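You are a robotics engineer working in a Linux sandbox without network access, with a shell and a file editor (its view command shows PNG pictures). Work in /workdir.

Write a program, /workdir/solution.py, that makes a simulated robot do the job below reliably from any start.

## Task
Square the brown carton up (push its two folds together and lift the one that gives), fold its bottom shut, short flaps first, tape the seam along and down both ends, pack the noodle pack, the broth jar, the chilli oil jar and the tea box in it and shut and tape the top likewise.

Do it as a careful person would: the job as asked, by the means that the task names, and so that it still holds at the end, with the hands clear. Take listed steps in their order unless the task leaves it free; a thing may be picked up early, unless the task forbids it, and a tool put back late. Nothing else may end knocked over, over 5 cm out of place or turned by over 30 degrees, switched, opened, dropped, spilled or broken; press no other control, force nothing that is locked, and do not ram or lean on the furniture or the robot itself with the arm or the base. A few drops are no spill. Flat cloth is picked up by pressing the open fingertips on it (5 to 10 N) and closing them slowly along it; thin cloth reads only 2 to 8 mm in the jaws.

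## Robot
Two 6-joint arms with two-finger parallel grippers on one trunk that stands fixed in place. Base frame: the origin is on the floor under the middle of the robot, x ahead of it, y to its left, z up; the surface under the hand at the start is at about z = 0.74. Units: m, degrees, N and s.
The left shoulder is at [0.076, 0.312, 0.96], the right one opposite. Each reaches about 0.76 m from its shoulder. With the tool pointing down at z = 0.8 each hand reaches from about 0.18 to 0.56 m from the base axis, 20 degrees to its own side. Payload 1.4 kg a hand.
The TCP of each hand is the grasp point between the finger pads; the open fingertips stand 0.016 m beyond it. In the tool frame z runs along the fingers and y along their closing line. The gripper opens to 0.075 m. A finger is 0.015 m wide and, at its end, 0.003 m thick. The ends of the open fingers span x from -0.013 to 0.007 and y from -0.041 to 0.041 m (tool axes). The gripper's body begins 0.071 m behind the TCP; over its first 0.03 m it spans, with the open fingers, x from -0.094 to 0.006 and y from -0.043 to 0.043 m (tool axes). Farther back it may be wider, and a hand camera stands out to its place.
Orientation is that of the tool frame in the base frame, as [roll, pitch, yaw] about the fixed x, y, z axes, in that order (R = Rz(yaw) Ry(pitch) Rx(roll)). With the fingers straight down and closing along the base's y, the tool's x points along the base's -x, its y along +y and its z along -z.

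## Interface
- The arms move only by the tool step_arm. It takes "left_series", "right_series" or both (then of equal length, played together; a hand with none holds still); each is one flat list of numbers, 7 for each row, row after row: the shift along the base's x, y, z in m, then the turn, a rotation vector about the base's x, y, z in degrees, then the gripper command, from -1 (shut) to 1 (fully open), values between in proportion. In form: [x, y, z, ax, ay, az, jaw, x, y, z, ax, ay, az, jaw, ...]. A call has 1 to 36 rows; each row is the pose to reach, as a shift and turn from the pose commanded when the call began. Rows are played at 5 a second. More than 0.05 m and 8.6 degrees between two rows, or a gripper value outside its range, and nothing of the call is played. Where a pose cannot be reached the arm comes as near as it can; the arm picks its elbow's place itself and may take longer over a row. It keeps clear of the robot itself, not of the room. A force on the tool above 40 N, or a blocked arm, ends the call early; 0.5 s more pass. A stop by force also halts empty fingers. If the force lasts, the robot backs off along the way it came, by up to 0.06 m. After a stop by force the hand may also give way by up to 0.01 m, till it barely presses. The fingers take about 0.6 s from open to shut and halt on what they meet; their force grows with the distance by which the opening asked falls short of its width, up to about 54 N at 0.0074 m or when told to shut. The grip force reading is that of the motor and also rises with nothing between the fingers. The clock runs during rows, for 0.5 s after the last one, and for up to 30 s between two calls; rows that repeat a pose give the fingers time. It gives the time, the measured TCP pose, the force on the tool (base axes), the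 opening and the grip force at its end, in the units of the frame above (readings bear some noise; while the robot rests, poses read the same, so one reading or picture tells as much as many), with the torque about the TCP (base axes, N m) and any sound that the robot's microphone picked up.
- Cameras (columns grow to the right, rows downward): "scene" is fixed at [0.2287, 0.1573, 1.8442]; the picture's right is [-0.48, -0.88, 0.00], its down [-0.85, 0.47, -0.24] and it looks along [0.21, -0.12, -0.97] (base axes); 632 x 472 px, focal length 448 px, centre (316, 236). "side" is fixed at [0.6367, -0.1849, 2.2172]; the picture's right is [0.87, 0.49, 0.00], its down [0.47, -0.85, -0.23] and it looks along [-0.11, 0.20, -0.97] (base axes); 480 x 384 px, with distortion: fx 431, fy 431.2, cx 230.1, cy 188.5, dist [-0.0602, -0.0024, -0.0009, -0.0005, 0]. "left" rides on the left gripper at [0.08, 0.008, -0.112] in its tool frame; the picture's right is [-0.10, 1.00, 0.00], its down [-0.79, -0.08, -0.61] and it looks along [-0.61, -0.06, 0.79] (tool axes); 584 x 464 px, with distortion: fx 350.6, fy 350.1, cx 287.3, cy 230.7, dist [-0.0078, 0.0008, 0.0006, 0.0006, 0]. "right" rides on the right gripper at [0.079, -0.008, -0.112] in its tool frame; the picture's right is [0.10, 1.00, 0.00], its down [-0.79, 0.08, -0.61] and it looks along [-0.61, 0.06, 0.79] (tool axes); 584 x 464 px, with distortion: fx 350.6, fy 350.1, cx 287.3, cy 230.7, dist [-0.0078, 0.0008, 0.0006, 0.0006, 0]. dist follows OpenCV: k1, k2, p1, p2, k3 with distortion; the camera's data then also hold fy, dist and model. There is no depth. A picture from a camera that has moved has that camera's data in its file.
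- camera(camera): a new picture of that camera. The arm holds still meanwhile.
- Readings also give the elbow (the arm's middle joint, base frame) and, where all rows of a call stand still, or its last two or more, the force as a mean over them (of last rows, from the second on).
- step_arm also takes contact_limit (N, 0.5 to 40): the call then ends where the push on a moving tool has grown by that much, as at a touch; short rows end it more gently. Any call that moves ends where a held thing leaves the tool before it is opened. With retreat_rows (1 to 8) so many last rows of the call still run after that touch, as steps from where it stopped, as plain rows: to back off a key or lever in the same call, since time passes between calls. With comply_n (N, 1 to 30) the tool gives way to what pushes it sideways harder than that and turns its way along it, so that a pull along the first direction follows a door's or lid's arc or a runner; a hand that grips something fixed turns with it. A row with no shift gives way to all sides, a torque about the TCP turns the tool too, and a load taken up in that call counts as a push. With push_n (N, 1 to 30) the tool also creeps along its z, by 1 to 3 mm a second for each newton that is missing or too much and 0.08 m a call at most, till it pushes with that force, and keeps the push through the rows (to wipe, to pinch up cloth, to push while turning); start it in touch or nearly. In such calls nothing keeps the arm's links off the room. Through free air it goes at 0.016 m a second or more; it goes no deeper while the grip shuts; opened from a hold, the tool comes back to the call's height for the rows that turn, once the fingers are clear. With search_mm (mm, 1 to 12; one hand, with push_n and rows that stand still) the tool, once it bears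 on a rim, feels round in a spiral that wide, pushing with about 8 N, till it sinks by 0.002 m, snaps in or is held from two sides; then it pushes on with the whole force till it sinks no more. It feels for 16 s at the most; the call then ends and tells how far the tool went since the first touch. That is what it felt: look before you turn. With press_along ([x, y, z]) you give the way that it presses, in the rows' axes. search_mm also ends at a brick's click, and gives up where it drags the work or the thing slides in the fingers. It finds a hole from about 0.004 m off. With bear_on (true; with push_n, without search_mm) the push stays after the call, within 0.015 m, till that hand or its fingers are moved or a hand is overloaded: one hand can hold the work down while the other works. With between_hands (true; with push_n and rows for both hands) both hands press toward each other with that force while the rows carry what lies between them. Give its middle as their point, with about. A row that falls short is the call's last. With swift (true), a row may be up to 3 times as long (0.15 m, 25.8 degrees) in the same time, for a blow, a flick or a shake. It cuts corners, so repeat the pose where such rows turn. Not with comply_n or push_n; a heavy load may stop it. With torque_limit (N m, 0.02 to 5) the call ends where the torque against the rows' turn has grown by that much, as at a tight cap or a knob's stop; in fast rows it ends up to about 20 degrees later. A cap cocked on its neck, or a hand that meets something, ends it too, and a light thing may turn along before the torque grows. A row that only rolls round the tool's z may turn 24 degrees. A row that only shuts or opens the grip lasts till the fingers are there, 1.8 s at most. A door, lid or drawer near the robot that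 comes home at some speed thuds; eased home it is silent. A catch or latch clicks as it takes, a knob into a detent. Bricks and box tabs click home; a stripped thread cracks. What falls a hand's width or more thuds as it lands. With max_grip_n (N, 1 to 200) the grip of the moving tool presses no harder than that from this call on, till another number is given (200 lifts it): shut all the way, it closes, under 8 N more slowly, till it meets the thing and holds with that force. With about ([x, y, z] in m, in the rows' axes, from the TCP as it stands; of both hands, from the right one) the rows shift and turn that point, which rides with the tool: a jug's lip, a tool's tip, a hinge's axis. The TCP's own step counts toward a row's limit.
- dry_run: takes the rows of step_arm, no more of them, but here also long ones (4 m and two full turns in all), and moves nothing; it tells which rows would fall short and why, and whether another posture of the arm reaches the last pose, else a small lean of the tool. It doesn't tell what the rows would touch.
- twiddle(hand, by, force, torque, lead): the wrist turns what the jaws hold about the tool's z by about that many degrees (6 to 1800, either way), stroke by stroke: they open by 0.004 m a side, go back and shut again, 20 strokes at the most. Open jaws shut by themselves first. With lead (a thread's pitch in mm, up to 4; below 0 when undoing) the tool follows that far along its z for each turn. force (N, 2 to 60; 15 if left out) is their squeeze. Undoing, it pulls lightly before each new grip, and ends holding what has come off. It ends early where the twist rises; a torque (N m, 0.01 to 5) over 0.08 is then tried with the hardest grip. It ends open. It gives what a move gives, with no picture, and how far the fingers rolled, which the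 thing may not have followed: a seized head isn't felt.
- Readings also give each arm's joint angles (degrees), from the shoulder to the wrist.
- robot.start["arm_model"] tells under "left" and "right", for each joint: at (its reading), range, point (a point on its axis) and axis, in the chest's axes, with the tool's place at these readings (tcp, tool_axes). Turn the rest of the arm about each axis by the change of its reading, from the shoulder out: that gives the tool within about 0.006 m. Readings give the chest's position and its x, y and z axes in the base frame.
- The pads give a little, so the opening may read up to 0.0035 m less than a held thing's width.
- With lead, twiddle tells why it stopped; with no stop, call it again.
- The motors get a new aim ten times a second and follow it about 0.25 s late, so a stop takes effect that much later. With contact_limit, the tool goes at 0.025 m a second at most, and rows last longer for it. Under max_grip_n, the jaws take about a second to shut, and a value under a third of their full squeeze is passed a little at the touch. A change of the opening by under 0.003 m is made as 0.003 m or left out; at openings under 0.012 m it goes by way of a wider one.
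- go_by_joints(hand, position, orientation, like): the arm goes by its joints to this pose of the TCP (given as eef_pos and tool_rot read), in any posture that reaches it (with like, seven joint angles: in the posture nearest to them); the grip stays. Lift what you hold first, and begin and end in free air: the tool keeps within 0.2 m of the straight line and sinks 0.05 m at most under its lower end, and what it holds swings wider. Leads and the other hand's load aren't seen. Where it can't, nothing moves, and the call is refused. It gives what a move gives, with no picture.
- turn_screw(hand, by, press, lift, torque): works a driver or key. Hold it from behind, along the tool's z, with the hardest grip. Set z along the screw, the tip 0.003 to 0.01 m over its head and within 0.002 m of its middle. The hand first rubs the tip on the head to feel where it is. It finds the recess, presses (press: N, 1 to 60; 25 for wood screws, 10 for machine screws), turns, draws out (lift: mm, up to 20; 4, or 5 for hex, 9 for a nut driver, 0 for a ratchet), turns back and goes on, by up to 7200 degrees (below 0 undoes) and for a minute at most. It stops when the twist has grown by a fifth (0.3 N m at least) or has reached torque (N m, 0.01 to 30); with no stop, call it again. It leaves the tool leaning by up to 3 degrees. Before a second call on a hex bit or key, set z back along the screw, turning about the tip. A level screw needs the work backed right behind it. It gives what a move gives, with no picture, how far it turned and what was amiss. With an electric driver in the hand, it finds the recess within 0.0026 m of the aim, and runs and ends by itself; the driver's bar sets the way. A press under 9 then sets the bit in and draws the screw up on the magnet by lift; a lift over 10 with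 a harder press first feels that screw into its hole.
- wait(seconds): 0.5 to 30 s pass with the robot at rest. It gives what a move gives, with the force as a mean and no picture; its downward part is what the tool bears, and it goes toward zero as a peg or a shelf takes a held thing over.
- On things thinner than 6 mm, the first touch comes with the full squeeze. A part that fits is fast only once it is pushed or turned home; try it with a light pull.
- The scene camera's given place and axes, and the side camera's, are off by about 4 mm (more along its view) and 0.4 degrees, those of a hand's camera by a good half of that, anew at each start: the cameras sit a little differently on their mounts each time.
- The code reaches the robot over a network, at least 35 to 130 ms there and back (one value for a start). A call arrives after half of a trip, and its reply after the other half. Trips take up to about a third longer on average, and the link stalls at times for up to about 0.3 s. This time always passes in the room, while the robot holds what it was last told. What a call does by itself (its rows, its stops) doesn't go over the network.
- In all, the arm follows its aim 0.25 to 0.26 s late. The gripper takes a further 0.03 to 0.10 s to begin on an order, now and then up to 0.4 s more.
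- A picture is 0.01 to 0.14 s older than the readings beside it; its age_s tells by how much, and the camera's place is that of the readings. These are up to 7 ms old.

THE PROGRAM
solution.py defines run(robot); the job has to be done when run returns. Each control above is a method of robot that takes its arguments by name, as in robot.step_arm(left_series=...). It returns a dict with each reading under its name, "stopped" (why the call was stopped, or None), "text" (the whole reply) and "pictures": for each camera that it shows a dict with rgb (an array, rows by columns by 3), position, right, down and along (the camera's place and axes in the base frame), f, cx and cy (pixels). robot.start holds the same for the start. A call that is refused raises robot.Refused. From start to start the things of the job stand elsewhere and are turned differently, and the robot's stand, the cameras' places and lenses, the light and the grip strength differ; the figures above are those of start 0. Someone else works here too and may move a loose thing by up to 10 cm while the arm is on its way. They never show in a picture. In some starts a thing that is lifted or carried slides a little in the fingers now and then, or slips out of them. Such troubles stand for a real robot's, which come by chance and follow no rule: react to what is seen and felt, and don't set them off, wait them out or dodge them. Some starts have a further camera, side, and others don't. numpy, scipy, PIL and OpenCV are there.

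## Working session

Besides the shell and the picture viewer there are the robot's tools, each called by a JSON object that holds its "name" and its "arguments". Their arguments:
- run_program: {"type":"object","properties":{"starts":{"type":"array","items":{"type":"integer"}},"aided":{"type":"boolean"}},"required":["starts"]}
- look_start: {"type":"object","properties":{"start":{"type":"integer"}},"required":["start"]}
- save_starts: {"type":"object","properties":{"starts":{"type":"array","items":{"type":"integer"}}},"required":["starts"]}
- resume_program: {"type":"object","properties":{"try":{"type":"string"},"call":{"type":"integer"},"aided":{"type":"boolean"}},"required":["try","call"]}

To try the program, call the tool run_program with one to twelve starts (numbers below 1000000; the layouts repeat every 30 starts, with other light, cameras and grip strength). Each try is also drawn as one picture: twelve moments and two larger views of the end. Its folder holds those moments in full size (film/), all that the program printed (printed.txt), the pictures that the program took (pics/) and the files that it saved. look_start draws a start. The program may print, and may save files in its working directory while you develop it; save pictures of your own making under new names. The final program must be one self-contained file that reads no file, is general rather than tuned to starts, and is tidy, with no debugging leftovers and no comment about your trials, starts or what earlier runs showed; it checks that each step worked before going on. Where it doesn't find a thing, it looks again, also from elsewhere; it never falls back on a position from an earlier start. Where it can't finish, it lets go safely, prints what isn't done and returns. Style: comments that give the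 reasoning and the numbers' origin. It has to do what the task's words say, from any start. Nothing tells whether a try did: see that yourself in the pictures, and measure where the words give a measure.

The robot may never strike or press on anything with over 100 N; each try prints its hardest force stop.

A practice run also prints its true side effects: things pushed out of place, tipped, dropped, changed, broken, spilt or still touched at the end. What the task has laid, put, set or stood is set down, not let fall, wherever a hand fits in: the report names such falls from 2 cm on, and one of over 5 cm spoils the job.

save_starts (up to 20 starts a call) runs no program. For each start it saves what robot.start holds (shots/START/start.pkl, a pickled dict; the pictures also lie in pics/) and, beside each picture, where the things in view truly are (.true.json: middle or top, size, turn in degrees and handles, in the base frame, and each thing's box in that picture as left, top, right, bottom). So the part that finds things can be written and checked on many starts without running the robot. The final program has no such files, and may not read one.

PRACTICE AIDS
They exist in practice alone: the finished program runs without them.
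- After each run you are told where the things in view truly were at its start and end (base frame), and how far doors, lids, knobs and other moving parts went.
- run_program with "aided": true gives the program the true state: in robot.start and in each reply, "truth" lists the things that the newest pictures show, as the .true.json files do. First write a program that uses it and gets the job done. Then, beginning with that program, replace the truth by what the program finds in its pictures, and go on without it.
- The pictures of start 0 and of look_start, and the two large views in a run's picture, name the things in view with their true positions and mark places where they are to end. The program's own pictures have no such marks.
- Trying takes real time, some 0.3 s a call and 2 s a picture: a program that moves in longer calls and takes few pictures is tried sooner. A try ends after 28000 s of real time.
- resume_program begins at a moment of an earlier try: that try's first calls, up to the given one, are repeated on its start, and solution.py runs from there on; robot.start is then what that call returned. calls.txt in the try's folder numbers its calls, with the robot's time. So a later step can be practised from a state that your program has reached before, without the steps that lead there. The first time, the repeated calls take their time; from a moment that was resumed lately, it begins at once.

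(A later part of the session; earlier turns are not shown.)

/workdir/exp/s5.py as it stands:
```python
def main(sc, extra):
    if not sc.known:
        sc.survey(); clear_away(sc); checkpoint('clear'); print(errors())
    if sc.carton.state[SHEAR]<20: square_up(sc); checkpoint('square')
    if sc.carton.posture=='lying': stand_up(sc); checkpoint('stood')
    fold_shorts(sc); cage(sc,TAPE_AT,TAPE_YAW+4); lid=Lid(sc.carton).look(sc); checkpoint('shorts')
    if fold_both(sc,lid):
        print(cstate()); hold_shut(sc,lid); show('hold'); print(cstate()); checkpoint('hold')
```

```bash
cd /workdir && wc -l src/*.py exp/s5.py && cat mk
```

```text
  183 src/a_geom.py
  261 src/b_motion.py
  191 src/c_shapes.py
  386 src/d_vision.py
  102 src/dev.py
  119 src/e_plan.py
  238 src/f_scene.py
  261 src/g_handle.py
  190 src/h_carton.py
  129 src/i_fold.py
    8 exp/s5.py
 2068 total
#!/usr/bin/env python3
# mk experiment.py [run_prefix checkpoint]  -> solution.py (library + dev helpers + experiment); all starts of that run are embedded
import sys,glob,pickle
parts=sorted(glob.glob('/workdir/src/[a-y]_*.py'))+['/workdir/src/dev.py']+['/workdir/exp/'+f for f in sys.argv[1].split(',')]
s=''.join(open(f).read() for f in parts); R=[]
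for run,ck in zip(sys.argv[2::2],sys.argv[3::2]):
    for f in sorted(glob.glob(f'/workdir/runs/{run}*/ck_{ck}.pkl')):
        b=open(f,'rb').read(); R.append(b.hex()); print('resume',f.split('/')[-2],pickle.loads(b)[0])
if R: s+=f'\nRESUME={R!r}\n'
compile(s,'solution.py','exec'); open('/workdir/solution.py','w').write(s)
```

```bash
cd /workdir && cat src/i_fold.py && cat exp/s5.py && cat src/dev.py
```

```text
# ---------------------------------------------------------------- folding


class Lid:
    """The upper end of the standing carton, where it was last seen."""

    def __init__(self, carton):
        self.carton = carton
        self.along, self.across = seam(carton)
        self.middle = carton.centre + HINGE[1] * Z

    def at(self, along, across, up):
        """A place by its distances from the middle of the shut short flaps."""
        return self.middle + along * self.along + across * self.across + up * Z

    def flap(self, out):
        """Where the carton's state has the angle of the flap on one side."""
        sides = np.array([-Z, X, Z, -X]) @ self.carton.pose()[1].T
        return (BOTTOM if self.carton.posture == 'bottom up' else TOP) + int((sides @ out).argmax())

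    def angles(self, out):
        """The angles of the flap on one side and of the one that faces it."""
        return self.carton.state[[self.flap(out), self.flap(-out)]]

    def expect(self, angle, *sides):
        self.carton.state[[self.flap(out) for out in sides]] = angle

    def look(self, scene):
        """See the carton and the angles of these flaps anew."""
        watch(scene, **{'bottom' if self.carton.posture == 'bottom up' else 'top': 12})
        return Lid(self.carton)


def crease(scene, hinges, axes, until, force):
    """Hands fold flaps in up to an angle; gives the angle reached and the hands' way back out.

    Each hand has its place on its flap's hinge and the level way out from the carton; axes gives
    its tool's axes at a flap angle. The force is what it takes to start a flap.
    """
    rig = scene.rig

    def arc(hand, angle, gap=0.005):
        # The tips run 56 mm from the hinges, on the flaps' outer faces.
        hinge, out = hinges[hand]
        return hinge + turn(angle * cross(out, Z)) @ (0.056 * Z + gap * out)

    def square_on(hand, angle):
        return turn(angle * cross(hinges[hand][1], Z)) @ -hinges[hand][1]
    for hand in hinges:
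        hand.point = TIP
    scene.reach({h: (arc(h, 0, 0.035), axes(h, 0)) for h in hinges})
    rig.go({h: [To(arc(h, 0, 0.01), speed=0.06)] for h in hinges})
    now, push = 0, {h: force * square_on(h, 10) for h in hinges}
    for _ in range(int(until / 14) + 4):
        # Each step starts from the force that the last one took, so the soft arms do not lag.
        goal = min(now + 14, until)
        if not rig.go({h: [To(arc(h, goal), axes(h, goal), push=push[h], speed=0.04)] for h in hinges}):
            break
        inward, up = np.mean([((hinge - h.at) @ out, h.at[2] - hinge[2]) for h, (hinge, out) in hinges.items()], 0)
        radius = np.hypot(inward, up)
        now = np.degrees(np.arctan2(inward, up) + np.arctan(0.005 / radius))
        TRACE.append(f'{now:.0f}:'+'/'.join(f'{norm(h.force):.0f}' for h in hinges))
        for h, (_, out) in hinges.items():
            f = turn(10 * cross(out, Z)) @ h.force
            push[h] = f * min(1, 12 / norm(f))
        if now > until - 6 or radius < 0.035:
            # A little more force takes both to their ends, however the carton has slid between them.
            rig.go({h: [To(arc(h, until), axes(h, until), push=h.force + 3 * square_on(h, until), time=0.8)] for h in hinges})
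            break
    print(*TRACE); TRACE.clear()
    back = np.linspace(now - 12, 0.4 * now, 4)
    return now, {h: [To(arc(h, a), axes(h, a), push=0 * Z, speed=0.05) for a in back]
                 + [To(arc(h, back[-1]) + 0.03 * Z + 0.07 * out)] for h, (_, out) in hinges.items()}


def fold_shorts(scene):
    """Both hands fold the short flaps together, so that their pushes balance.

    A flap stays at 0.6 of the angle at which it was held for 10 s. At the bottom they go to their
    creases' end, to stay shut; at the top the goods are in the way.
    """
    carton = scene.carton
    until = 152 if carton.posture == 'bottom up' else 100
    for _ in range(3):
        for _ in range(3):
            askew = carton.state[SHEAR] - 90
            if abs(askew) < 9 and norm(level(carton.centre - FOLD_AT)) < 0.03 and abs(heading(seam(carton)[0]) - 90) < 12:
                break
            cage(scene, FOLD_AT, 90, 1 if askew > 0 else -1)
            carton.state[SHEAR] = 90
            watch(scene, shear=10)
        lid = Lid(carton)
        scene.rig.go({h: [To(jaw=opening(0.04))] for h in scene.hands}, rest=0)
        angle, way_out = crease(scene, {h: (lid.at(h.sign * HALF[1], 0, 0), h.sign * lid.along) for h in scene.hands},
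                                lambda h, a: leaning(h.sign * lid.along, np.interp(a, (0, 100, 150), (50, 36, 19))), until, 3)
        scene.rig.wait(10)
        print(cstate())
        scene.rig.go(way_out)
        carton.state[SHEAR] = 90    # the flaps between the walls keep them square from now on
        lid.expect(0.6 * angle, lid.along, -lid.along)
        if min(lid.look(scene).angles(lid.along)) > 40 and angle > until - 12:
            return
    raise Stuck('the short flaps do not stay folded')


def fold_both(scene, lid):
    """Both hands fold the long flaps over short ones that stay down; False if they jam."""
    left, right = scene.hands

    def axes(hand, angle):
        if hand is right:
            return leaning(-lid.across, 55 - angle / 4.5)
        return tool(-Z - np.tan(np.radians(35 - angle / 9)) * lid.across - 0.8 * lid.along, lid.along)
    scene.rig.go({left: [To(jaw=-1)], right: [To(jaw=opening(0.04))]}, rest=0)
    angle, way_out = crease(scene, {h: (lid.at(0.01, h.sign * HALF[0], 0.004), h.sign * lid.across) for h in scene.hands}, axes, 90, 6)
    if angle < 75:
        scene.rig.go(way_out)
    return angle >= 75


def hold_shut(scene, lid):
    """The left hand, which is on the far flap, spreads over both; the right one lets go."""
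    left, right = scene.hands
    left.go(To(push=-5 * Z), To(lid.at(0.04, 0, 0.005), leaning(lid.along, 38), jaw=opening(0.034), time=1.5), To(push=-14 * Z))
    back_off(scene, {right: 0.06 * Z - 0.04 * lid.across})
    lid.expect(90, lid.along, -lid.along, lid.across, -lid.across)


TRACE=[]
def main(sc, extra):
    if not sc.known:
        sc.survey(); clear_away(sc); checkpoint('clear'); print(errors())
    if sc.carton.state[SHEAR]<20: square_up(sc); checkpoint('square')
    if sc.carton.posture=='lying': stand_up(sc); checkpoint('stood')
    fold_shorts(sc); cage(sc,TAPE_AT,TAPE_YAW+4); lid=Lid(sc.carton).look(sc); checkpoint('shorts')
    if fold_both(sc,lid):
        print(cstate()); hold_shut(sc,lid); show('hold'); print(cstate()); checkpoint('hold')

# ---- development only
import pickle, sys, os, time, io
np.set_printoptions(precision=3, suppress=True, linewidth=200)
QUIET=['out of reach']
class Spy:
    """Logs every call; counts calls so that checkpoints can be resumed."""
    def __init__(s, robot, n0=0):
        s._r = robot; s.start = robot.start; s.Refused = robot.Refused; s.n = n0; s.log = []; s.truth = robot.start.get('truth', []); s.clock = 0; s.rd=robot.start; s.known={}
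    def __getattr__(s, name):
        f = getattr(s._r, name)
        def call(**k):
            r = f(**k); s.n += 1; s.truth = r.get('truth', []); s.clock = r.get('clock', s.clock)
            if r['stopped']: print(f'  ({s.n}) STOP', r['stopped'][:150])
            for line in r['text'].split('\n'):
                if any(w in line for w in QUIET): print(f'  ({s.n})', line.replace('approached as far as the arm can','')[:170])
            e = {a: b for a, b in r.items() if a not in ('pictures',)}
            if name == 'camera':
                p = r['pictures'][k['camera']]
                cv2.imwrite(f"c{s.n:04d}_{k['camera']}.jpg", p['rgb'][:, :, ::-1], [1, 97, cv2.IMWRITE_JPEG_SAMPLING_FACTOR, 0x111111])
                e['cam'] = {a: b for a, b in p.items() if a != 'rgb'}; e['scene']=freeze(SCENE[0])
            s.known.update({t['name']:t for t in s.truth})
            s.log.append((s.n, name, k, e))
            return r
        return call
    def dump(s):
        pickle.dump(s.log, open('log.pkl', 'wb'))
SCENE=[None]
def freeze(sc):
    T=[sc.carton,sc.gun]+sc.goods
    return pickle.dumps(dict(hands={h.side:{k:(v if k!='held' else v and v.name) for k,v in h.__dict__.items() if k!='rig'} for h in sc.hands},
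        cams={n:{k:v for k,v in c.__dict__.items() if k!='hand'} for n,c in sc.cameras.items()},
        things={t.name:{k:v for k,v in t.__dict__.items() if k not in('shape','colours','dots','size','weight','period','spread')} for t in T}, known=[t.name for t in sc.known],
        reading={k:v for k,v in sc.rig.reading.items() if k not in('pictures','truth','text','arm_model')}, extra={k:v for k,v in sc.__dict__.items() if k in getattr(sc,'KEEP',())}))
def thaw(spy,b):
    d=pickle.loads(b); spy.start={**d['reading'],**spy.start,'pictures':{}}; sc=Scene(spy); T={t.name:t for t in [sc.carton,sc.gun]+sc.goods}
    for h in sc.hands: h.__dict__.update(d['hands'][h.side]); h.held=T.get(h.held)
    for n,c in d['cams'].items():
        k=Camera.__new__(Camera); k.__dict__.update(c); k.hand=getattr(sc.rig,n,None); sc.cameras[n]=k
        if k.hand: k.error=k.hand.error
    sc.fixed=[c for c in sc.cameras.values() if not c.hand]
    for n,t in d['things'].items(): T[n].__dict__.update(t)
    sc.known=[T[n] for n in d['known']]; sc.__dict__.update(d['extra']); return sc
def checkpoint(name, extra=None):
    sc=SCENE[0]; pickle.dump((sc.rig.robot.n, freeze(sc), extra), open(f'ck_{name}.pkl', 'wb'))
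    print(f'== {name} call {sc.rig.robot.n} t={sc.rig.robot.clock:.0f} cpu={time.process_time():.0f}')
def begin(robot):
    ck=None
    if 'RESUME' in globals():
        key=lambda r:np.r_[r['left_eef_pos'],r['right_eef_pos']]; C=[pickle.loads(bytes.fromhex(x)) for x in RESUME]
        ck=min(C,key=lambda c:norm(key(pickle.loads(c[1])['reading'])-key(robot.start))) if 'left_eef_pos' in robot.start else C[0]
    spy = Spy(robot, ck[0] if ck else 0)
    SCENE[0]=thaw(spy,ck[1]) if ck else Scene(spy)
    return SCENE[0], (ck[2] if ck else None)
def truth(cam=None):
    r=SCENE[0].rig.robot
    if cam: r.camera(camera=cam)
    return {t['name'].replace('brown carton ', ''): t for t in r.truth}
def show(tag, *hands):
    sc=SCENE[0]; o = f'({sc.rig.robot.n}) {tag}'
    for h in hands or sc.hands:
        o += f" |{h.side[0]} {np.round(h.at, 3)} e{np.round((h.at - h.aim) * 1000).astype(int)} F{np.round(h.force, 1)}"
        if h.width > 0.001 and h.jaw < opening(h.width) - 0.03: o += f' w{h.width}'
    print(o)
def flaps():
    t=truth(); return ' '.join(f"{''.join(w[0] for w in k.split())}={v['now']:.0f}" for k,v in sorted(t.items()) if 'now' in v and abs(v['now'])>2.5)
def errors(*things):
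    sc=SCENE[0]; K=sc.rig.robot.known; o=''
    for t in things or sc.known:
        tr=K.get({'tape gun':'red tape gun','carton':'brown carton inside'}.get(t.name,t.name))
        if not tr: o+=f' {t.name[:3]} ?'; continue
        c=np.array(tr.get('centre',tr.get('top')))
        if t is sc.carton and t.posture=='lying': u=Rz(tr['yaw'])@X; c=c+.039*cross(Z,u)+.07*cosd(t.state[SHEAR])*u
        o+=f" {t.name[:3]} {np.round(t.state[:2]-1000*c[:2]).astype(int)}"+(f"{wrap(t.yaw-tr['yaw'],t.period):.0f}" if t.period else '')
    return o
SLACK=[]
_j=Hand.joints
def _joints(self,p,R):
    SLACK.append((round(slack(self.solve(p-R@self.point,R))),self.side[0],self.rig.robot.n)); return _j(self,p,R)
Hand.joints=_joints
def slacks(lim=3):
    o={}
    for s,h,n in SLACK:
        if s<lim: o[(n,h)]=min(s,o.get((n,h),99))
    if o: print('slack',' '.join(f'{n}{h}:{s}' for (n,h),s in o.items()))
def run(robot):
    sc, extra = begin(robot)
    try: main(sc, extra)
    except Exception as e:
        import traceback; print(f'({sc.rig.robot.n})',''.join(traceback.format_exception(e)[-4:])[-600:])
    finally: sc.rig.robot.dump(); slacks()
def cstate():
    sc=SCENE[0]; c=sc.carton; r=sc.rig.robot; t={k.replace('brown carton ',''):v for k,v in r.known.items()}; n=truth()
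    o=f'({r.n}) {c.posture} {np.round(c.state).astype(int).tolist()}'
    for k,v in n.items():
        if 'wall' in k and 'now' in v: o+=f" shear {180-v['now'] if 'back' in k else v['now']:.0f}"; break
    i=n.get('inside')
    if i: o+=f" in {i['top']} {i['yaw']}"
    return o+' '+' '.join(f"{''.join(w[0] for w in k.split()[:2])}={v['now']:.0f}" for k,v in sorted(n.items()) if 'flap' in k and abs(v['now'])>2.5)
_w=globals().get('watch')
def watch(sc,**k):
    f=_w(sc,**k); print(cstate(),f'sup {f.support:.2f} n{f.count} d{np.round(f.doubt[:4],1)}'); return f
```

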